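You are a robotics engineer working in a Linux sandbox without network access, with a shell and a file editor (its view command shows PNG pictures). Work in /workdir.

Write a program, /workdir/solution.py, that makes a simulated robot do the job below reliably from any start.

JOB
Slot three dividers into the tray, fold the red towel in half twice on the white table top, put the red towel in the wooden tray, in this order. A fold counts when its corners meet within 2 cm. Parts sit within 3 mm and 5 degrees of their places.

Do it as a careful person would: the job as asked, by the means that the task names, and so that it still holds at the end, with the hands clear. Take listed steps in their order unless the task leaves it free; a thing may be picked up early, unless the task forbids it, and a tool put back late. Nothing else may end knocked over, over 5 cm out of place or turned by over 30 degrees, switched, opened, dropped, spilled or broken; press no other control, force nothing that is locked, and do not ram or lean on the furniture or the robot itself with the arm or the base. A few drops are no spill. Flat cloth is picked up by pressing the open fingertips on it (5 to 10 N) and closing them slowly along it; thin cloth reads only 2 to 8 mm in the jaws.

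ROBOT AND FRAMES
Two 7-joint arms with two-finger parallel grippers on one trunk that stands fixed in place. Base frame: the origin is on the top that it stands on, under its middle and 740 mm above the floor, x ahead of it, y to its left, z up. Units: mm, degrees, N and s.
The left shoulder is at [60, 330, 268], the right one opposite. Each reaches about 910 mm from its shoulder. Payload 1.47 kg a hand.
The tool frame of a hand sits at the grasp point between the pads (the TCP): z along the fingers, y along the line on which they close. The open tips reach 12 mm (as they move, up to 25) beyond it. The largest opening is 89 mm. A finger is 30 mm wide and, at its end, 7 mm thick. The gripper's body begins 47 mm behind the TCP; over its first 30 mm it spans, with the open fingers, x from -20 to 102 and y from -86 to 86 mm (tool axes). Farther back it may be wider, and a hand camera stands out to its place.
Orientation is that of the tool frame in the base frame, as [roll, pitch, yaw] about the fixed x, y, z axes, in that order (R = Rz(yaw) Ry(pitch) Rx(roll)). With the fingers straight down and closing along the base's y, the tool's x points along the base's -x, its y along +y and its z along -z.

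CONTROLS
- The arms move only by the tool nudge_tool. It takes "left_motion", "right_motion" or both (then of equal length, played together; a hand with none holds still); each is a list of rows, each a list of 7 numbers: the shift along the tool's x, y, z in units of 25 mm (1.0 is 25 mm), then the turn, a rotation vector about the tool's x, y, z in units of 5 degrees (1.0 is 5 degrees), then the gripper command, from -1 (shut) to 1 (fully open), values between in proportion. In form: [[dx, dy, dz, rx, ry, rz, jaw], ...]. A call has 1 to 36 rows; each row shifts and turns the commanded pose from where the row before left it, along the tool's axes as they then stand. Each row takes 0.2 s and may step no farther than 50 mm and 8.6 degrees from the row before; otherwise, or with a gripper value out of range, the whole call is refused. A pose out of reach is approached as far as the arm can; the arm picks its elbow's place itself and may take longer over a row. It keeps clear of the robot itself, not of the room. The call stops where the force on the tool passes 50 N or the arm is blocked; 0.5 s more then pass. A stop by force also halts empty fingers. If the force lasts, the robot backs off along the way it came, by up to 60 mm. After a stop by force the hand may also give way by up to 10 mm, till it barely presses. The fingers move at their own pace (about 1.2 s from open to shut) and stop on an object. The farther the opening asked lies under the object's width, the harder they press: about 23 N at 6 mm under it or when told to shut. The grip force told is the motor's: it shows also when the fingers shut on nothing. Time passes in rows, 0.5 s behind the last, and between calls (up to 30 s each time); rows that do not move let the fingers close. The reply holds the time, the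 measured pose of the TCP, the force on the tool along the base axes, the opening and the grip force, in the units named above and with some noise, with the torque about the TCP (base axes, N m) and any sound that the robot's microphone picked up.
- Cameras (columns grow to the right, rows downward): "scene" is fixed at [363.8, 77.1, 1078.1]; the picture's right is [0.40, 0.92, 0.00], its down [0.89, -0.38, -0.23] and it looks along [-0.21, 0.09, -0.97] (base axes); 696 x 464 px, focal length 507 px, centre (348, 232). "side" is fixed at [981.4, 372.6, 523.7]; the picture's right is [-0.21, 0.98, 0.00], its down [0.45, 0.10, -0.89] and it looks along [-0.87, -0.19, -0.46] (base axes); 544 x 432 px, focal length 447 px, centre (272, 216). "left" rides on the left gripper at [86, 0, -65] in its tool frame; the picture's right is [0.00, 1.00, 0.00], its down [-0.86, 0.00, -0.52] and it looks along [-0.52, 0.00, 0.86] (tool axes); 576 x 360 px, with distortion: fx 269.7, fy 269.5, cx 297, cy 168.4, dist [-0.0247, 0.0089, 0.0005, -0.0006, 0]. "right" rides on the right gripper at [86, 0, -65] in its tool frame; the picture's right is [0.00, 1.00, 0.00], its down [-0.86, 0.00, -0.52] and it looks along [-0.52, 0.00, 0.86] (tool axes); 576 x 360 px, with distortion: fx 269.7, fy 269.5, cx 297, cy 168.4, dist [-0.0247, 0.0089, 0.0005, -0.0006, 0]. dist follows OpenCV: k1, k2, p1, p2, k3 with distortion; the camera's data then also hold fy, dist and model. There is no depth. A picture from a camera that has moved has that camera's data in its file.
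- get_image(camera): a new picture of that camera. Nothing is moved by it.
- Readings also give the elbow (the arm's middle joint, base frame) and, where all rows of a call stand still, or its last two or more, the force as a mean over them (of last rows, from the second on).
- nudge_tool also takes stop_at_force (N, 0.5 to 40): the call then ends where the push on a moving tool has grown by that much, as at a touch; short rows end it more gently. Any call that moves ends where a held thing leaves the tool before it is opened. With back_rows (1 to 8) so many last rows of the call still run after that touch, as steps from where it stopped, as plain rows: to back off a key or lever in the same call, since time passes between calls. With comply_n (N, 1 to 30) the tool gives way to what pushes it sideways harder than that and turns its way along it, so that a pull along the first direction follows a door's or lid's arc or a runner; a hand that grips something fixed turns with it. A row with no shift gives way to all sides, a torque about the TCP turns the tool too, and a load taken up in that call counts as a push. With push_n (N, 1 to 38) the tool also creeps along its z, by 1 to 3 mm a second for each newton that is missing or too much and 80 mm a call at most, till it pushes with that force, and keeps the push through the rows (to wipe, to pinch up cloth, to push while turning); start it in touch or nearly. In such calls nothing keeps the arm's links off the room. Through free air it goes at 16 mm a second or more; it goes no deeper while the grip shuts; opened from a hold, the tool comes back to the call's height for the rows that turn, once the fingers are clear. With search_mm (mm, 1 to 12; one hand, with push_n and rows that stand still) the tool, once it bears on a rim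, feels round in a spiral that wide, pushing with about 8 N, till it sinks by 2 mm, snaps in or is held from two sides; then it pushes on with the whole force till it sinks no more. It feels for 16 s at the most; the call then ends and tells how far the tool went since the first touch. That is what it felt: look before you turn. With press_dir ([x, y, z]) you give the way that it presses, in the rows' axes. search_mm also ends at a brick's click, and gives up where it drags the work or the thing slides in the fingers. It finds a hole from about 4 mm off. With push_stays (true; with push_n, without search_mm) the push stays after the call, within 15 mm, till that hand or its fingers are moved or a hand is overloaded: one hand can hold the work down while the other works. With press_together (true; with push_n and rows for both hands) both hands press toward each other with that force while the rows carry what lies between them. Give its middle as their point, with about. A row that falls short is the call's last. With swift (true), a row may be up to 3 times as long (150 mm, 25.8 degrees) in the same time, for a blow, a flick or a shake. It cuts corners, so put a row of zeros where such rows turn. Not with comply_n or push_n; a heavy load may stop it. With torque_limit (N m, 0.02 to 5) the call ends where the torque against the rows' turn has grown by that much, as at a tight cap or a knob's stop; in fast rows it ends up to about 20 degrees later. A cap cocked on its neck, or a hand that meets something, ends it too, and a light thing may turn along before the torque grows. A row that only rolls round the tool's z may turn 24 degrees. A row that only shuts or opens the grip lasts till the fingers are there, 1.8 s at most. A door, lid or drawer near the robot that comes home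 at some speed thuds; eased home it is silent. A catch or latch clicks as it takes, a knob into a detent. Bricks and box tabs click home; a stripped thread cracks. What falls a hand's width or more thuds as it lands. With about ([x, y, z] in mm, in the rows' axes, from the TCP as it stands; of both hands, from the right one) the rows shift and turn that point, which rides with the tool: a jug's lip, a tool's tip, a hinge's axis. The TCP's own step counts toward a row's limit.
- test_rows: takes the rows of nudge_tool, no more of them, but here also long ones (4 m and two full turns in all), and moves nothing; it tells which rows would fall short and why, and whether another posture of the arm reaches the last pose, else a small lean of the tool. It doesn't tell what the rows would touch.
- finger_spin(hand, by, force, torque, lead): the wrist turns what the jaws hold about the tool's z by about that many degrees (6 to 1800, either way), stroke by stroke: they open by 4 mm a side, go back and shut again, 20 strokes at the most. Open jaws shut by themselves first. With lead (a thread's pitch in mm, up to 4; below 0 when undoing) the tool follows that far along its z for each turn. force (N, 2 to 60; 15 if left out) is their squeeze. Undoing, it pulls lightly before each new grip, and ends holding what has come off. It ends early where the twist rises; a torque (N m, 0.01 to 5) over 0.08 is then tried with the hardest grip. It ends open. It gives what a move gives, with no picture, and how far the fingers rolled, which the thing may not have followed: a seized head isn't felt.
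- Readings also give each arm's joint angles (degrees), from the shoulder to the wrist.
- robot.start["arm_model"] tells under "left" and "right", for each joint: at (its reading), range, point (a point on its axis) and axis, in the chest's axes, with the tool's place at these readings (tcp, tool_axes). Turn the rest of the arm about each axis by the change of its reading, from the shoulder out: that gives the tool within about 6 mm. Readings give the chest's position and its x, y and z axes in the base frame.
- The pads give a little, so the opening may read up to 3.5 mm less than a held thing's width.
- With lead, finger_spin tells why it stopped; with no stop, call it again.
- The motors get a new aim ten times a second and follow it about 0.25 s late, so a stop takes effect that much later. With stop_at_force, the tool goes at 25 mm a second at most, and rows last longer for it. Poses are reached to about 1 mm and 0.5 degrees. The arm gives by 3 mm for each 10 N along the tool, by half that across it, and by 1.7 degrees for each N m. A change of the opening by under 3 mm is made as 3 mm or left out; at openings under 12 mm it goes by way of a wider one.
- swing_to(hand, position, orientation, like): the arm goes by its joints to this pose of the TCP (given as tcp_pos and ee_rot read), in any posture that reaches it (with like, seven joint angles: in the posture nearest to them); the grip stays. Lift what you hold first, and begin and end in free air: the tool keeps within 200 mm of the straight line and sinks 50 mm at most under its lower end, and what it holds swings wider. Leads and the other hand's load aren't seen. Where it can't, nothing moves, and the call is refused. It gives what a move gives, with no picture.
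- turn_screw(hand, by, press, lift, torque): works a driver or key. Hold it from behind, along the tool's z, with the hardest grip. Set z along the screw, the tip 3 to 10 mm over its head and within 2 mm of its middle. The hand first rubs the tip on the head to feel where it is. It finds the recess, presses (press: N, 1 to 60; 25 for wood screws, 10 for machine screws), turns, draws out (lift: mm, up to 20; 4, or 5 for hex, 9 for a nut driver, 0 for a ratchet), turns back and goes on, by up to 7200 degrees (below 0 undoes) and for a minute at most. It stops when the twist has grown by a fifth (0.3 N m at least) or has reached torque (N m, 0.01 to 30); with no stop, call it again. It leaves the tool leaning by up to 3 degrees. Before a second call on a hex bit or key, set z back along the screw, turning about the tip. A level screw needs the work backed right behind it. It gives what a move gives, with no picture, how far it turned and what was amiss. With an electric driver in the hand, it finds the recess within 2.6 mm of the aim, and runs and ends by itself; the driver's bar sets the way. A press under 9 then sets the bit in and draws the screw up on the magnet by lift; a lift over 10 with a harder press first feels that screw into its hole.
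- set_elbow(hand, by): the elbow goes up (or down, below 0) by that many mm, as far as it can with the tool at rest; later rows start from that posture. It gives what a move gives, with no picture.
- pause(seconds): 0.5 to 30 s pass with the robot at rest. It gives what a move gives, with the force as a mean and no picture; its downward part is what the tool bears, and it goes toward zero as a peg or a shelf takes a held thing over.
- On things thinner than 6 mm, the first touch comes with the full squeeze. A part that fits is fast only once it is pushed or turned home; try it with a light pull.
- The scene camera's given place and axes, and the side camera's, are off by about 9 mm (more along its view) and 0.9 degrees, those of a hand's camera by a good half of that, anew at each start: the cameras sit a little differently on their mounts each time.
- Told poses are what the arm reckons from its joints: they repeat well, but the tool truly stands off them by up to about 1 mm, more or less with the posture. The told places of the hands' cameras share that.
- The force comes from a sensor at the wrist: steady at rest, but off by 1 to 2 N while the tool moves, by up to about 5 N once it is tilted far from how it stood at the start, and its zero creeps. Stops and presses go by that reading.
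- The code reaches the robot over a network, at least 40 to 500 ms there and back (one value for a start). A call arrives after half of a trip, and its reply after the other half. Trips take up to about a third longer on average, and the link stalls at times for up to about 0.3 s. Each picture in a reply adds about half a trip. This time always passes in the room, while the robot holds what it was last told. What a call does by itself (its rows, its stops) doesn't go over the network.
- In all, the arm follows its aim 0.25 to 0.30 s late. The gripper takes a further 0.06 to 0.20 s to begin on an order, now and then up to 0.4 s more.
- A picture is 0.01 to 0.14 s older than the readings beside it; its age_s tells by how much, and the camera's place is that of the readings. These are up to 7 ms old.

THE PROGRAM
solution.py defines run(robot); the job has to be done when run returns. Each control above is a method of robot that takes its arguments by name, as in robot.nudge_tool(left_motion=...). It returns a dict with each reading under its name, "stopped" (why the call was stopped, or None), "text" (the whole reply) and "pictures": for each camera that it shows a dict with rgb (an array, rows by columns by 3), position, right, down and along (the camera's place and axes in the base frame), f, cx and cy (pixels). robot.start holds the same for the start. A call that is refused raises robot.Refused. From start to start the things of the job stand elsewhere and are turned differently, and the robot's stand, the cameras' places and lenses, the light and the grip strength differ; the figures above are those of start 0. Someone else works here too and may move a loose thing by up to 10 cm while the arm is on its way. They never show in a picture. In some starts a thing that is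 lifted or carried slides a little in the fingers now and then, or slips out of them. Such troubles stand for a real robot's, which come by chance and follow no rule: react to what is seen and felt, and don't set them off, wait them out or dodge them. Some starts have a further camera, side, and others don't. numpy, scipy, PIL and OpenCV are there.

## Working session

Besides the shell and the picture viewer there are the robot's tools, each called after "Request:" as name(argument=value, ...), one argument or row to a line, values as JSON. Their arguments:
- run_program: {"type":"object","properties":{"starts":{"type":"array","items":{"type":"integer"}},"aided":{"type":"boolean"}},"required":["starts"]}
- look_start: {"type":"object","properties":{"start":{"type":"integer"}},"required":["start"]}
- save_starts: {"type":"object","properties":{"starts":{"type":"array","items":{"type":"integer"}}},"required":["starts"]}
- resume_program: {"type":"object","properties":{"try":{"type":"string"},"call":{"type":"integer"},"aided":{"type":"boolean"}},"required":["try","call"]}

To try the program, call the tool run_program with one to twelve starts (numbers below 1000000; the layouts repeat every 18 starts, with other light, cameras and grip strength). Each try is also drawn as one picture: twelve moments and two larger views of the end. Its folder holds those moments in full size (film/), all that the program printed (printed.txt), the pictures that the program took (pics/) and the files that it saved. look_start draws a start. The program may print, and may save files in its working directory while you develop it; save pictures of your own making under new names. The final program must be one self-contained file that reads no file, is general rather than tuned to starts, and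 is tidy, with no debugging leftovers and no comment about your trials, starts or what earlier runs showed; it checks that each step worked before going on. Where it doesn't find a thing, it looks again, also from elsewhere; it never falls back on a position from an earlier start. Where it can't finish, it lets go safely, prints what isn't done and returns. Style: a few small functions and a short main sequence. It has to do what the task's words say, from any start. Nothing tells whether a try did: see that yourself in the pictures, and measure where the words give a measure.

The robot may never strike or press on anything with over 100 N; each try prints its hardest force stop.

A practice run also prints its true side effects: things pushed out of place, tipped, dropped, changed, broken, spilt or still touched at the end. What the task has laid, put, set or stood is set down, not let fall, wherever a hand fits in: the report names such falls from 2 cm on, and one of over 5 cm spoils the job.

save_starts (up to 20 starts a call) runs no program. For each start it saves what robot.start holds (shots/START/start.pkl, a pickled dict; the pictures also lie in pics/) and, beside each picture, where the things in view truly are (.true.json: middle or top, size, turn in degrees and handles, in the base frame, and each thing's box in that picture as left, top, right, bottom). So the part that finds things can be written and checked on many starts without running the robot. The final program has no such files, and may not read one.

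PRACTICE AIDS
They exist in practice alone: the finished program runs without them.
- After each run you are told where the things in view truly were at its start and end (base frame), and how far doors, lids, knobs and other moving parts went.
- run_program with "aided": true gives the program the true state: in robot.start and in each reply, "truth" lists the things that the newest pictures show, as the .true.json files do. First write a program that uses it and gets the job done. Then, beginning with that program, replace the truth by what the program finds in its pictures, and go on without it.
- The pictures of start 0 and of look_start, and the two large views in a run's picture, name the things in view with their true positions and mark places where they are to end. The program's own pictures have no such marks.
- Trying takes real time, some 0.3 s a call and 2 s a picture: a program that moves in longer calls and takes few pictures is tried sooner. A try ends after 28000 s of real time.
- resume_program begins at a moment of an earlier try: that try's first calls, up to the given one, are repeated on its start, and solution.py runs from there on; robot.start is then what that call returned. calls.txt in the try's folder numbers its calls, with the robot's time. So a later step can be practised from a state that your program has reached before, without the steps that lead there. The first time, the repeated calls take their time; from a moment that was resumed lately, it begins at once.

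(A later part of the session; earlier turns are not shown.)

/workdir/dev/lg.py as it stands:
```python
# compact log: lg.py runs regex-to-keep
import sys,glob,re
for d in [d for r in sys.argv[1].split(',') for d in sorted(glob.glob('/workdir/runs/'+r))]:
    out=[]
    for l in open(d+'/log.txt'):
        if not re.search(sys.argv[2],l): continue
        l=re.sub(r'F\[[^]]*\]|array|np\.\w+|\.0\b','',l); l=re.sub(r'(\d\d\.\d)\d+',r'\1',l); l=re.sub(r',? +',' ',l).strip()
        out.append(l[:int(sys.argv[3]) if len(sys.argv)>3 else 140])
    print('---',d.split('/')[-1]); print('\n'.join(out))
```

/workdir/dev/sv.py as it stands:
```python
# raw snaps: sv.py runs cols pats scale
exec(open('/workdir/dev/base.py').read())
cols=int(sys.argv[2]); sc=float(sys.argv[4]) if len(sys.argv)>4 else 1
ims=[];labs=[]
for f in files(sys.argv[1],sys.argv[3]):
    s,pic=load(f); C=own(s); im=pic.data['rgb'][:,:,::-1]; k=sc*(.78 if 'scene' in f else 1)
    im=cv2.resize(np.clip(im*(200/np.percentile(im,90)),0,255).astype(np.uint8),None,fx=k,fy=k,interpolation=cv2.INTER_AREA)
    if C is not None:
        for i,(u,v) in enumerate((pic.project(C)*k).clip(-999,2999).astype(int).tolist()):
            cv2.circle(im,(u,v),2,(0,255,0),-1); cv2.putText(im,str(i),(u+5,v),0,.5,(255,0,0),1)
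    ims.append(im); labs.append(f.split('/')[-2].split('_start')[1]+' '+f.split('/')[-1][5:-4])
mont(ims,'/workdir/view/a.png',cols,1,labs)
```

```bash
cd /workdir; python3 dev/lg.py '053_*' 'ATT|SETB|SHORT|STOP|ELB|FOLD|STOW|Error|File|length|taut|^corner|rect|front|stack|packet|double|fourf|pushed|hanging|laid|T #.*(secondfold|squareup|end)' 135 | grep -v "T #.*frontend" | sed 's/ t [0-9.]* call/ c/; s/| l .*//'
```

```text
--- 053_start11
ATTEMPT 0 8.4
length 350.9
SHORT 125.2 right hand out of reach approached as far as the arm can: row 1 (row 1: the arm would meet the robot's body; short by 15 mm
length 542.7
SHORT 126.3 right hand out of reach approached as far as the arm can: row 1 (row 1: the arm would meet the robot's body; short by 18 mm
SETBACK the towel slipped or was out of reach
ATTEMPT 1 126.3
SHORT 132.4 right hand out of reach approached as far as the arm can: row 1 (row 1: the arm would meet the robot's body; short by 23 mm
SHORT 140.2 right hand out of reach approached as far as the arm can: row 1 (row 1: the arm would meet the robot's body; short by 23 mm
SHORT 193.2 left hand out of reach approached as far as the arm can: row 8 (row 8: the arm would meet the robot's body; short by 8 mm a
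SHORT 194.3 left hand out of reach approached as far as the arm can: row 1 (row 1: the arm would meet the robot's body; short by 9 mm a
SHORT 197.8 left hand out of reach approached as far as the arm can: row 1 (row 1: the arm would meet the robot's body; short by 12 mm 
length 518.7
S taut 538 c 139 
corner Corner(point=([ 415.9 -199.2]) inward=-172.1 name=2 flaw=0.65747404 gap=0)
S taut 294 c 167 
front 500.9 -0.040345702
S taut 289 c 198 
T #42 double c 201 ([[537 -343 84] [531 -27 29] [494 28 30] [464 -270 1]] 0.11 242)
T #43 secondfold c 210 ([[356 -346 1] [413 -27 3] [406 36 1] [448 -280 1]] 0.56 19)
rect [ 315. -150.7] 5.9618449211120605 [231.4 346.5] 0.9385937204529805
SETBACK the first fold was not true
ATTEMPT 2 416
length 204.2
length 393.7
length 524.3
S taut 550 c 320 
corner Corner(point=([ 414.7 -211.6]) inward=-173.8 name=3 flaw=0.5914545 gap=2.8284271247462)
S taut 288 c 347 
front 468.0 -0.04896757
SETBACK the towel did not lie flat
T #74 end c 368 ([[474 14 1] [461 -301 1] [200 -299 4] [219 1 3]] 0.74 33)
--- 053_start12
ATTEMPT 0 8.8
length 380.1
length 530.2
S taut 538 c 66 
corner Corner(point=([ 396.4 -211.5]) inward=-170.8 name=3 flaw=0.64625585 gap=15.7)
S taut 270 c 90 
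front 455 -0.09839718
S taut 301 c 123 
T #21 double c 126 ([[495 -78 5] [489 -324 64] [493 -246 2] [470 2 137]] 0.15 240)
T #22 secondfold c 135 ([[487 -103 5] [364 -354 2] [423 -255 5] [275 14 5]] 0.52 29)
rect [ 326.2 -163.5] 0.8904972672462463 [245.9 345.4] 0.8080493595996157
SETBACK the first fold was not true
ATTEMPT 1 297.4
length 226.4
length 441.9
length 493.3
SHORT 558.1 right hand out of reach approached as far as the arm can: row 9 (row 9: the arm would meet the robot's body; short by 4 mm 
SHORT 559.3 right hand out of reach approached as far as the arm can: row 1 (row 1: the arm would meet the robot's body; short by 22 mm
SHORT 603.5 right hand out of reach approached as far as the arm can: row 9 (row 9: the arm would meet the robot's body; short by 4 mm 
SHORT 604.7 right hand out of reach approached as far as the arm can: row 1 (row 1: the arm would meet the robot's body; short by 22 mm
SHORT 648.9 right hand out of reach approached as far as the arm can: row 9 (row 9: the arm would meet the robot's body; short by 4 mm 
SHORT 650.1 right hand out of reach approached as far as the arm can: row 1 (row 1: the arm would meet the robot's body; short by 19 mm
SHORT 696.2 right hand out of reach approached as far as the arm can: row 10 (row 10: the arm would meet the robot's body; short by 19 
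SHORT 697.4 right hand out of reach approached as far as the arm can: row 1 (row 1: the arm would meet the robot's body; short by 22 mm
SETBACK two opposite corners were not caught
ATTEMPT 2 701.6
SHORT 745 right hand out of reach approached as far as the arm can: row 9 (row 9: the arm would meet the robot's body; short by 5 mm an
SHORT 746.3 right hand out of reach approached as far as the arm can: row 1 (row 1: the arm would meet the robot's body; short by 21 mm
SHORT 792.5 right hand out of reach approached as far as the arm can: row 9 (row 9: the arm would meet the robot's body; short by 5 mm 
SHORT 793.8 right hand out of reach approached as far as the arm can: row 1 (row 1: the arm would meet the robot's body; short by 23 mm
SHORT 839.4 right hand out of reach approached as far as the arm can: row 9 (row 9: the arm would meet the robot's body; short by 5 mm 
SHORT 840.6 right hand out of reach approached as far as the arm can: row 1 (row 1: the arm would meet the robot's body; short by 21 mm
SHORT 885.2 right hand out of reach approached as far as the arm can: row 9 (row 9: the arm would meet the robot's body; short by 4 mm 
SHORT 886.4 right hand out of reach approached as far as the arm can: row 1 (row 1: the arm would meet the robot's body; short by 21 mm
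SHORT 932.4 right hand out of reach approached as far as the arm can: row 10 (row 10: the arm would meet the robot's body; short by 19 
SHORT 933.6 right hand out of reach approached as far as the arm can: row 1 (row 1: the arm would meet the robot's body; short by 24 mm
SHORT 979.4 right hand out of reach approached as far as the arm can: row 9 (row 9: the arm would meet the robot's body; short by 5 mm 
SHORT 980.6 right hand out of reach approached as far as the arm can: row 1 (row 1: the arm would meet the robot's body; short by 21 mm
SHORT 1029.4 right hand out of reach approached as far as the arm can: row 10 (row 10: the arm would meet the robot's body; short by 19
SHORT 1030.7 right hand out of reach approached as far as the arm can: row 1 (row 1: the arm would meet the robot's body; short by 23 m
SETBACK two opposite corners were not caught
T #125 end c 516 ([[338 -138 295] [255 -37 193] [334 -3 420] [311 -80 680]] 0.13 694)
--- 053_start17
ATTEMPT 0 9.1
length 306.4
SHORT 125.2 left hand out of reach approached as far as the arm can: row 1 (row 1: the arm would meet the robot's body; short by 20 mm 
SHORT 177.2 left hand out of reach approached as far as the arm can: row 10 (row 10: the arm would meet the robot's body; short by 9 mm
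SHORT 178.1 left hand out of reach approached as far as the arm can: row 1 (row 1: the arm would meet the robot's body; short by 22 mm 
SHORT 233.2 left hand out of reach approached as far as the arm can: row 1 (row 1: the arm would meet the robot's body; short by 20 mm 
SHORT 288.1 left hand out of reach approached as far as the arm can: row 1 (row 1: the arm would meet the robot's body; short by 21 mm 
SHORT 342 left hand out of reach approached as far as the arm can: row 10 (row 10: the arm would meet the robot's body; short by 12 mm 
SHORT 343 left hand out of reach approached as far as the arm can: row 1 (row 1: the arm would meet the robot's body; short by 19 mm an
SHORT 396.5 left hand out of reach approached as far as the arm can: row 1 (row 1: the arm would meet the robot's body; short by 19 mm 
SETBACK two opposite corners were not caught
ATTEMPT 1 400.6
SHORT 455.7 left hand out of reach approached as far as the arm can: row 2 (row 2: the arm would meet the robot's body; short by 21 mm 
SHORT 514.4 left hand out of reach approached as far as the arm can: row 2 (row 2: the arm would meet the robot's body; short by 21 mm 
SHORT 567.7 left hand out of reach approached as far as the arm can: row 1 (row 1: the arm would meet the robot's body; short by 21 mm 
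SHORT 622.6 left hand out of reach approached as far as the arm can: row 1 (row 1: the arm would meet the robot's body; short by 21 mm 
SHORT 679.1 left hand out of reach approached as far as the arm can: row 2 (row 2: the arm would meet the robot's body; short by 21 mm 
SHORT 737.5 left hand out of reach approached as far as the arm can: row 1 (row 1: the arm would meet the robot's body; short by 20 mm 
SHORT 793.2 left hand out of reach approached as far as the arm can: row 1 (row 1: the arm would meet the robot's body; short by 21 mm 
SETBACK two opposite corners were not caught
ATTEMPT 2 796.6
SHORT 849.8 left hand out of reach approached as far as the arm can: row 2 (row 2: the arm would meet the robot's body; short by 21 mm 
SHORT 905.2 left hand out of reach approached as far as the arm can: row 1 (row 1: the arm would meet the robot's body; short by 21 mm 
SHORT 956.5 left hand out of reach approached as far as the arm can: row 1 (row 1: the arm would meet the robot's body; short by 11 mm 
SHORT 1009.7 left hand out of reach approached as far as the arm can: row 1 (row 1: the arm would meet the robot's body; short by 16 mm
SHORT 1064.8 left hand out of reach approached as far as the arm can: row 2 (row 2: the arm would meet the robot's body; short by 16 mm
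SHORT 1116.1 left hand out of reach approached as far as the arm can: row 1 (row 1: the arm would meet the robot's body; short by 21 mm
SHORT 1169.8 left hand out of reach approached as far as the arm can: row 3 (row 3: the arm would meet the robot's body; short by 5 mm 
SHORT 1176.8 left hand out of reach approached as far as the arm can: row 2 (row 2: joint 2 4 at its end (1 is at the shoulder); short 
length 456.3
SETBACK two opposite corners were not caught
T #214 end c 695 ([[356 235 429] [317 278 431] [313 150 133] [292 160 136]] 0.09 579)
--- 053_start3
ATTEMPT 0 9.6
length 472.6
length 529.7
S taut 532 c 75 
corner Corner(point=([404.5 42.8]) inward=174.5 name=0 flaw=0.6448886 gap=3.081197167002868)
STOP 160 stopped in row 12 (left hand): the held thing left the tool; the commanded pose is now the measured one
S taut 258 c 98 
front 494.9 -0.52931297
SETBACK the towel did not lie flat
ATTEMPT 1 213.6
STOP 252 stopped in row 3 (left hand): the held thing left the tool; the commanded pose is now the measured one
SETBACK the towel slipped or was out of reach
ATTEMPT 2 252
length 247.5
SHORT 344.4 left hand out of reach approached as far as the arm can: row 10 (row 10: the arm would meet the robot's body; short by 16 m
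SHORT 345.3 left hand out of reach approached as far as the arm can: row 1 (row 1: the arm would meet the robot's body; short by 21 mm 
SHORT 366.8 left hand out of reach approached as far as the arm can: row 10 (row 10: the arm would meet the robot's body; short by 18 m
SHORT 367.8 left hand out of reach approached as far as the arm can: row 1 (row 1: the arm would meet the robot's body; short by 21 mm 
SHORT 389 left hand out of reach approached as far as the arm can: row 10 (row 10: the arm would meet the robot's body; short by 16 mm 
SHORT 389.9 left hand out of reach approached as far as the arm can: row 1 (row 1: the arm would meet the robot's body; short by 19 mm 
SHORT 411.5 left hand out of reach approached as far as the arm can: row 10 (row 10: the arm would meet the robot's body; short by 17 m
SHORT 412.4 left hand out of reach approached as far as the arm can: row 1 (row 1: the arm would meet the robot's body; short by 21 mm 
SHORT 434 left hand out of reach approached as far as the arm can: row 10 (row 10: the arm would meet the robot's body; short by 18 mm 
SHORT 435 left hand out of reach approached as far as the arm can: row 1 (row 1: the arm would meet the robot's body; short by 22 mm an
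SHORT 455.8 left hand out of reach approached as far as the arm can: row 10 (row 10: the arm would meet the robot's body; short by 17 m
SHORT 456.8 left hand out of reach approached as far as the arm can: row 1 (row 1: the arm would meet the robot's body; short by 19 mm 
SETBACK two opposite corners were not caught
T #61 end c 279 ([[337 16 273] [251 78 166] [351 113 423] [320 87 695]] 0.14 695)
```

```bash
cd /workdir; python3 dev/lg.py '053_start11,053_start12,053_start3' '^stripe|S pinched|T #.*frontend' 170 | sed 's/ t [0-9.]* call/ c/'; python3 dev/sv.py 053_start11,053_start12,053_start3 4 frontend,firstfold 0.75
```

```text
--- 053_start11
S pinched c 156 | l [ 379 -194 43 53 0 0] w2 | r [ 260 -406 125 -85 0 0] w1.5
T #39 frontend c 179 ([[463 -359 2] [510 -40 1] [234 -21 3] [179 -329 3]] 0.82 20)
stripe [ 286. -310.] [ 286. -335.3] -97.2 3.9659727064831394 0.2330355840335733
stripe [289.9 10. ] [289.9 -11.9] 83.8 2.6523263018488086 0.22872138867777642
S pinched c 193 | l [288 -32 43 84 0 0] w2.4 | r [ 295 -314 46 -97 0 0] w2.4
S pinched c 230 | l [320 480 400 0 10 0] w59.6 | r [ 319 -150 45 35 0 0] w3.2
S pinched c 337 | l [ 378 -206 43 51 0 0] w2 | r [ 260 -412 125 -85 0 0] w1.5
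T #70 frontend c 359 ([[474 14 1] [461 -301 1] [200 -299 4] [219 1 3]] 0.74 33)
stripe [ 253. -310.] [ 253. -304.5] -92.1 -13.6 0.22181392158378452
stripe [239.4 10. ] [239.4 19.3] 87.1 -15.2 0.02032835034908891
--- 053_start12
S pinched c 83 | l [ 348 -209 42 54 0 0] w2.8 | r [ 260 -406 125 -85 0 0] w1.6
T #18 frontend c 102 ([[464 9 6] [438 -308 2] [180 -292 3] [197 3 3]] 0.71 33)
stripe [ 240. -310.] [ 240. -297.9] -94.1 19.9 0.22545381076563134
stripe [259.9 10. ] [259.9 21. ] 87.3 15.3 0.15131441558742917
S pinched c 116 | l [246 1 44 87 0 0] w2.8 | r [ 264 -278 45 -94 0 0] w2.8
S pinched c 155 | l [320 480 400 0 10 0] w60.1 | r [ 329 -181 44 29 0 0] w3.1
--- 053_start3
S pinched c 24 | l [219 -57 43 -68 -1 0] w11.1 | r [ 320 -480 400 0 10 0] w88.8
S pinched c 93 | l [369 54 45 40 0 0] w1.9 | r [ 260 -123 126 -85 0 0] w1.6
T #18 frontend c 110 ([[174 295 1] [207 47 39] [341 57 1] [465 280 -44]] 0.5 46)
stripe [280. 310.] [280. 288.3] 95.7 -11.4 0.22571607429452034
```

```bash
cd /workdir; ls; wc -l dev/*.py; cat dev/mk.sh
```

```text
__pycache__
dev
pics
runs
shots
solution.py
start0
view
    26 dev/base.py
   137 dev/cam.py
    57 dev/dbg.py
    15 dev/e1.py
    69 dev/e10.py
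    24 dev/e11.py
    20 dev/e12.py
    16 dev/e13.py
    13 dev/e14.py
    16 dev/e15.py
    14 dev/e2.py
    23 dev/e3.py
    20 dev/e4.py
    14 dev/e5.py
    30 dev/e6.py
    21 dev/e7.py
    56 dev/e8.py
    14 dev/e9.py
    23 dev/geo.py
     8 dev/l7.py
     9 dev/lg.py
    63 dev/lib0.py
   190 dev/lib1.py
   155 dev/lib1_old.py
    16 dev/mont.py
    12 dev/oc.py
    14 dev/ov.py
    17 dev/ov2.py
    12 dev/sv.py
    16 dev/t1.py
     8 dev/t10.py
    69 dev/t2.py
    43 dev/t3.py
    23 dev/t4.py
    14 dev/t5.py
    31 dev/t6.py
    16 dev/t7.py
     9 dev/t8.py
    13 dev/t9.py
    21 dev/tc.py
   335 dev/tow.py
   110 dev/tow0.py
   270 dev/tow1.py
   246 dev/tow2.py
   136 dev/tv.py
    88 dev/tv_old.py
    72 dev/vis0.py
    86 dev/vis1.py
    25 dev/x1.py
    37 dev/x10.py
    16 dev/x11.py
    20 dev/x12.py
    16 dev/x13.py
    19 dev/x14.py
    19 dev/x2.py
    23 dev/x3.py
    46 dev/x4.py
    14 dev/x5.py
    27 dev/x6.py
     7 dev/x7.py
    19 dev/x8.py
    25 dev/x9.py
    23 dev/xl.py
  3046 total
#!/bin/bash
cd /workdir; cat dev/lib1.py dev/cam.py dev/tv.py dev/dbg.py $(for f in "$@"; do echo dev/$f.py; done) > solution.py; python3 -m py_compile solution.py && python3 -m pyflakes solution.py 2>/dev/null | grep undefined
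```

View /workdir/view/a.png

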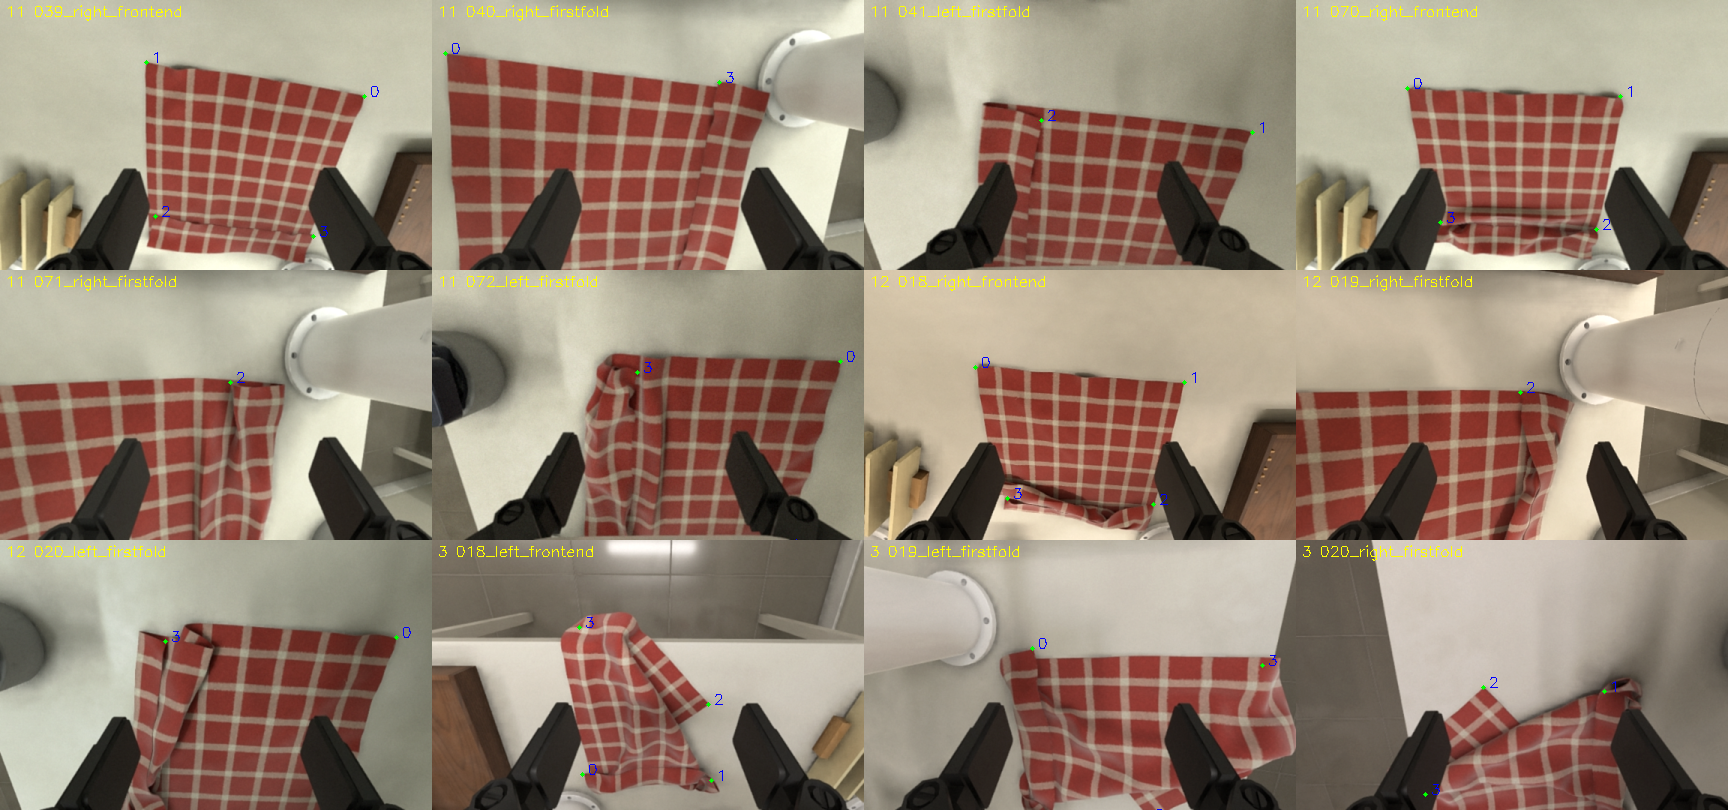

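```bash
cd /workdir; cat dev/lib1.py dev/cam.py
```

```text
from collections import namedtuple
from functools import cached_property
from itertools import product

import numpy as np
import cv2
from scipy.ndimage import gaussian_filter1d, map_coordinates, minimum_filter1d
from scipy.optimize import least_squares
from scipy.spatial.transform import Rotation

HANDS = ('left', 'right')
SHOULDER = {'left': np.array([60., 330.]), 'right': np.array([60., -330.])}
OTHER = {'left': 'right', 'right': 'left'}
SIDE = {'left': 1, 'right': -1}
OPEN = 89.


class Setback(Exception):
    """A step that didn't work out."""


def need(condition, otherwise):
    if not condition:
        raise Setback(otherwise)


def wrap(angle, period=360.):
    return (angle + period / 2) % period - period / 2


def bearing(v):
    return np.degrees(np.arctan2(v[1], v[0]))


def unit(angle):
    return np.array([np.cos(np.radians(angle)), np.sin(np.radians(angle))])


def quadrant(angle):
    """A way and the way to its left, as columns."""
    return unit(angle + np.array([0, 90]))


def attitude(heading, pitch=0., roll=0.):
    """Tool axes: fingers down, camera side toward `heading`, fingers swung that way by `pitch` and to its left by `roll`."""
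    return Rotation.from_euler('ZXY', [heading, 180 + roll, pitch], degrees=True).as_matrix()


def full(pose):
    return np.r_[pose, 0., 0.][:6]


def lean(hand, point):
    """Outward tilt of the tool for points that an upright tool doesn't reach."""
    v = point[:2] - SHOULDER[hand]
    beyond = max(0., np.hypot(np.hypot(*v) - 76, point[2] - 22) - 625)
    within = max(0., np.interp(point[2], [40, 160], [215, 290]) - np.hypot(*v))
    return Rotation.from_rotvec(np.r_[unit(bearing(v) - 90), 0] * (.28 * beyond - .2 * within), degrees=True).as_matrix()


def tool_axes(hand, pose):
    return lean(hand, pose) @ attitude(*pose[3:])


class Rig:
    def __init__(self, robot):
        self.robot, self.state = robot, robot.start
        self.jaw = {hand: OPEN for hand in HANDS}
        self.mount = {}

    def call(self, name, **args):
        reply = getattr(self.robot, name)(**args)
        if 't' in reply:
            self.state = reply
        return reply

    def read(self, hand, what):
        return np.array(self.state[f'{hand}_{what}'], float)

    def holds(self, hand):
        return self.jaw[hand] == 0 and self.read(hand, 'gripper_width') > .45

    def holders(self):
        return [hand for hand in HANDS if self.holds(hand)]

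    def axes(self, hand):
        return Rotation.from_euler('xyz', self.read(hand, 'ee_rot'), degrees=True).as_matrix()

    def pose(self, hand):
        """[x, y, z, heading, pitch, roll]"""
        R = lean(hand, self.read(hand, 'tcp_pos')).T @ self.axes(hand) @ attitude(0)
        heading, roll, pitch = Rotation.from_matrix(R).as_euler('ZXY', degrees=True)
        return np.r_[self.read(hand, 'tcp_pos'), heading, -pitch, roll]

    def polar(self, hand, pose):
        v = pose[:2] - SHOULDER[hand]
        return np.array([np.hypot(*v), bearing(v), pose[2], wrap(pose[3] - bearing(v)), *pose[4:]])

    def path(self, hand, goal, arc, n):
        a, b = self.polar(hand, self.pose(hand)), self.polar(hand, goal)
        s = np.linspace(0, 1, n + 1)[:, None]
        q = a + (b - a) * s
        xy = SHOULDER[hand] + q[:, :1] * unit(q[:, 1]).T if arc else self.pose(hand)[:2] * (1 - s) + goal[:2] * s
        return np.c_[xy, q[:, 2], q[:, 1] + q[:, 3], q[:, 4:]]

    def follow(self, paths, **options):
        """Run the hands through lists of poses, in step."""
        frames = {hand: [(self.read(hand, 'tcp_pos'), self.axes(hand))] + [(pose[:3], tool_axes(hand, pose)) for pose in path]
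                  for hand, path in paths.items()}
        legs = [[(q - p, R, Rotation.from_matrix(R.T @ Q).as_rotvec(degrees=True)) for (p, R), (q, Q) in zip(f, f[1:])]
                for f in frames.values()]
        rows = []
        for leg in zip(*legs):
            n = int(max(max(np.linalg.norm(shift) / 49, np.linalg.norm(spin) / 8.4) for shift, _, spin in leg)) + 1
            rows += [[np.r_[shift @ R @ turn(spin * i / n) / 25 / n, spin / 5 / n, 2 * self.jaw[hand] / OPEN - 1].tolist()
                      for hand, (shift, R, spin) in zip(paths, leg)] for i in range(n)]
        for i in range(0, len(rows), 36):
            motions = {f'{hand}_motion': list(motion) for hand, motion in zip(paths, zip(*rows[i:i + 36]))}
            stopped = self.call('nudge_tool', **motions, **options)['stopped']
            if stopped:
                return stopped

    def move(self, goals, step=45., arc=False, **options):
        """Move hands to their goals together, straight or round their shoulders; tells whether they got there."""
        goals = {hand: full(goal) for hand, goal in goals.items()}
        for _ in range(3):
            legs = np.concatenate([np.diff(self.path(hand, goal, arc, 20), axis=0) for hand, goal in goals.items()])
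            n = int(20 * max(np.linalg.norm(legs[:, :3], axis=1).max() / step, np.abs(legs[:, 3:]).sum(1).max() / 7.5)) + 1
            holding = self.holders()
            stopped = self.follow({hand: self.path(hand, goal, arc, n)[1:] for hand, goal in goals.items()}, **options)
            if not stopped or 'left the tool' not in stopped or self.holders() != holding:
                break
        return not stopped and all(np.linalg.norm(self.pose(hand)[:3] - goal[:3]) < 15 for hand, goal in goals.items())

    def shift(self, hand, z, step=30., **options):
        pose = self.pose(hand)
        pose[2] = z
        return self.move({hand: pose}, step, **options)

    def posture(self, hand, pose):
        """Joint angles for a pose, with the elbow in the upright plane through the shoulder."""
        model = self.robot.start['arm_model'][hand]
        points, axes = np.array(model['point']), np.array(model['axis'])
        target = pose[:3] - self.robot.start['chest position']

        def miss(free):
            turns = Rotation.from_rotvec(axes * (np.insert(free, 2, 0) - model['at'])[:, None], degrees=True).as_matrix()
            p, R = np.array(model['tcp']), np.array(model['tool_axes']).T
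            for point, turn in zip(points[::-1], turns[::-1]):
                p, R = point + turn @ (p - point), turn @ R
            return np.r_[p - target, 100 * (R - tool_axes(hand, pose)).ravel()]

        sign = -axes[0, 2]
        _, azimuth, _, twist = self.polar(hand, pose)[:4]
        return np.insert(least_squares(miss, [-sign * azimuth, -10, 130, 0, 60, sign * twist]).x, 2, 0)

    def swing(self, hand, goal):
        goal = full(goal)
        sweep = abs(self.polar(hand, goal)[1] - self.polar(hand, self.pose(hand))[1])
        for pose in self.path(hand, goal, True, int(sweep // 70) + 1)[1:]:
            angles = Rotation.from_matrix(tool_axes(hand, pose)).as_euler('xyz', degrees=True)
            stopped = self.call('swing_to', hand=hand, position=pose[:3].tolist(), orientation=angles.tolist(),
                                like=self.posture(hand, pose).tolist())['stopped']
            if stopped:
                return stopped

    def grip(self, openings, rows=1, **options):
        motions = {}
        for hand, opening in openings.items():
            steps = np.linspace(self.jaw[hand], opening, rows + 1)[1:]
            motions[f'{hand}_motion'] = [[0.] * 6 + [float(2 * s / OPEN - 1)] for s in steps]
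            self.jaw[hand] = opening
        return self.call('nudge_tool', **motions, **options)['stopped']

    def picture(self, hand):
        data = self.call('get_image', camera=hand)['pictures'][hand]
        if hand not in self.mount:
            self.mount[hand] = find_mount([self.robot.start['pictures'][hand], data])[0]
        tool, mount = np.array([data['right'], data['down'], data['along']]).T @ LENS_AXES, self.mount[hand]
        return Picture(data, self.read(hand, 'tcp_pos') + tool @ (LENS_AT + mount[:3]), LENS_AXES @ (tool @ turn(mount[3:])).T)

    def look(self, hand, spot, height, heading=0., pitch=12.):
        """Picture from `height` above `spot`, between the open fingers."""
        if self.jaw[hand] != OPEN:
            self.grip({hand: OPEN})
        self.swing(hand, [*(np.r_[spot[:2], height] - attitude(heading, pitch) @ LENS_AT), heading, pitch])
        return self.picture(hand)

    def park(self, hand):
        self.swing(hand, [*(SHOULDER[hand] + 300 * unit(30 * SIDE[hand])), 400, 0, 10])


# ---------------------------------------------------------------- cameras
LENS_AT = np.array([86., 0., -64.5])
LENS_AXES = np.array([[0., 1., 0.], [-.856, 0., -.517], [-.517, 0., .856]])
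FINGER = np.array([[[-12.6, 43.67, -20], [-12.6, 43.67, 6]], [[-10, 43.73, 11.2], [10, 43.55, 10.92]],
                   [[16.8, 46.9, 10.5], [16.8, 48.9, 10.55]], [[17.5, 50.3, 7], [17.5, 50.3, 0]],
                   [[10, 56.8, -9], [10, 56.9, -18]]])       # outline of an open finger as its camera sees it


def turn(rotvec):
    return Rotation.from_rotvec(rotvec, degrees=True).as_matrix()


class Picture:
    def __init__(self, data, position, axes):
        self.data, self.position, self.axes = data, position, axes

    @cached_property
    def gray(self):
        return cv2.GaussianBlur(self.data['rgb'].astype(np.float32).mean(2), (0, 0), .6)

    @cached_property
    def colour(self):
        """Per pixel: log brightness, redness and yellowness, all zero on the white table."""
        L = np.log(cv2.GaussianBlur(self.data['rgb'].astype(np.float32), (0, 0), .7) + 4)
        light, red, yellow = L.mean(2), L[..., 0] - L[..., 1], L[..., 1] - L[..., 2]
        white = light > np.percentile(light, 80)
        return [c - np.median(c[white]) for c in (light, red, yellow)]

    def project(self, points):
        d = self.data
        Y = (points - self.position) @ self.axes.T
        x, y = (Y[..., i] / np.maximum(Y[..., 2], 1e-3) for i in (0, 1))
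        k1, k2, p1, p2, _ = d['dist']
        r2 = np.minimum(x * x + y * y, 4)
        g = 1 + r2 * (k1 + r2 * k2)
        return np.stack([d['f'] * (x * g + 2 * p1 * x * y + p2 * (r2 + 2 * x * x)) + d['cx'],
                         d['fy'] * (y * g + p1 * (r2 + 2 * y * y) + 2 * p2 * x * y) + d['cy']], -1)

    def rays(self, pixels):
        d = self.data
        K = np.array([[d['f'], 0, d['cx']], [0, d['fy'], d['cy']], [0, 0, 1]])
        flat = cv2.undistortPoints(np.array(pixels, float).reshape(-1, 1, 2), K, np.array(d['dist'], float))[:, 0]
        rays = np.c_[flat, np.ones(len(flat))] @ self.axes
        return rays / np.linalg.norm(rays, axis=1, keepdims=True)

    def hit(self, pixels, z):
        """Points at height z that these pixels show."""
        rays = self.rays(pixels)
        return self.position + rays * ((z - self.position[2]) / rays[:, 2:])


def meeting(origins, rays):
    """The point nearest to some rays, and its mean distance from them."""
    across = [np.eye(3) - np.outer(ray, ray) for ray in rays]
    point = np.linalg.solve(sum(across), sum(A @ origin for A, origin in zip(across, origins)))
    return point, np.mean([np.linalg.norm(A @ (point - origin)) for A, origin in zip(across, origins)])


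def pick(image, pixels):
    """Values of an image at pixel places; NaN outside of it."""
    flat = pixels.reshape(-1, 2).T[::-1]
    return map_coordinates(image, flat, order=1, cval=np.nan).reshape(pixels.shape[:-1])


def along(segments, spacing):
    """Points on line segments, and for each a point a little farther on."""
    points = [(a + (b - a) * s, a + (b - a) * (s + .001)) for a, b in segments
              for n in [int(np.linalg.norm(b - a) / spacing) + 2] for s in (np.arange(n) + .5) / n]
    return np.array(points).transpose(1, 0, 2)


def normals(pixels, onward):
    t = onward - pixels
    return t[:, ::-1] * [1, -1] / np.linalg.norm(t, axis=1, keepdims=True)


def steepest(image, pixels, normal, reach):
    """Places near `pixels` where the image rises most steeply along `normal`, and that slope."""
    s = np.arange(-reach - .5, reach + .6, .25)
    profile = pick(image, pixels[:, None] + normal[:, None] * s[:, None])
    slope = gaussian_filter1d(np.nan_to_num(np.gradient(profile, .25, axis=1)), 2.5, axis=1)
    k, i = slope[:, 1:-1].argmax(1) + 1, np.arange(len(pixels))
    a, b, c = slope[i, k - 1], slope[i, k], slope[i, k + 1]
    offset = s[k] + .25 * np.clip((a - c) / np.minimum(2 * (a - 2 * b + c), -1e-9), -1, 1)
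    return pixels + normal * offset[:, None], b * np.isfinite(profile).all(1)


def fit_edges(views, guess, reaches, prior, least):
    """Fit parameters so that model edges lie on rising edges of images; gives them and the share of edge found.

    `views` lists (image, model); model(q) gives pixels on the edges and pixels a little farther on, clockwise.
    """
    q = np.array(guess, float)
    for reach in reaches:
        found = []
        for image, model in views:
            pixels, onward = model(q)
            normal = normals(pixels, onward)
            found.append((model, normal, *steepest(image, pixels, normal, reach)))

        def miss(p):
            return np.concatenate([((model(p)[0] - seen) * normal).sum(1) * (slope > least)
                                   for model, normal, seen, slope in found] + [(p - guess) * prior])

        fit = least_squares(miss, q, loss='cauchy', f_scale=reach / 6, diff_step=1e-5, max_nfev=30)
        q = fit.x
    slopes = np.concatenate([f[3] for f in found])
    return q, np.sum((slopes > least) & (np.abs(fit.fun[:len(slopes)]) < .8)) / max(1, np.sum(slopes != 0))


def find_mount(shots):
    """Shift and turn of a hand camera on its mount, from pictures of its own open fingers."""
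    outline = along(np.r_[FINGER, FINGER[:, ::-1] * [1, -1, 1]], 1.2)

    def model(m):
        return Picture(shots[0], LENS_AT + m[:3], LENS_AXES @ turn(m[3:]).T).project(outline)

    images = [Picture(shot, None, None).gray for shot in shots]
    light, normal = np.log(np.max(images, axis=0) + 5), normals(*model(np.zeros(6)))

    def contrast(m):
        pixels = model(m)[0]
        return np.nansum(np.minimum(pick(light, pixels + 4 * normal) - pick(light, pixels - 4 * normal), .4))

    shifts = product(range(-14, 15, 2), range(-14, 15, 2), range(-12, 13, 4))
    guess = max((np.r_[LENS_AXES.T @ shift, 0, 0, 0] for shift in shifts), key=contrast)
    return fit_edges([(image, model) for image in images], guess, (7, 4, 2.5), [0, 0, 0, .6, .6, .6], 3)


def box_outline(pic, centre, axes, size):
    """The edges of a box that bound it in a picture, clockwise, in the box's own axes."""
    corners = np.array(list(product((-.5, .5), repeat=3))) * size
    Y = (centre + corners @ axes.T - pic.position) @ pic.axes.T
    hull = cv2.convexHull((Y[:, :2] / Y[:, 2:]).astype(np.float32), returnPoints=False)[:, 0]
    return np.stack([corners[hull], corners[np.roll(hull, -1)]], 1)
```

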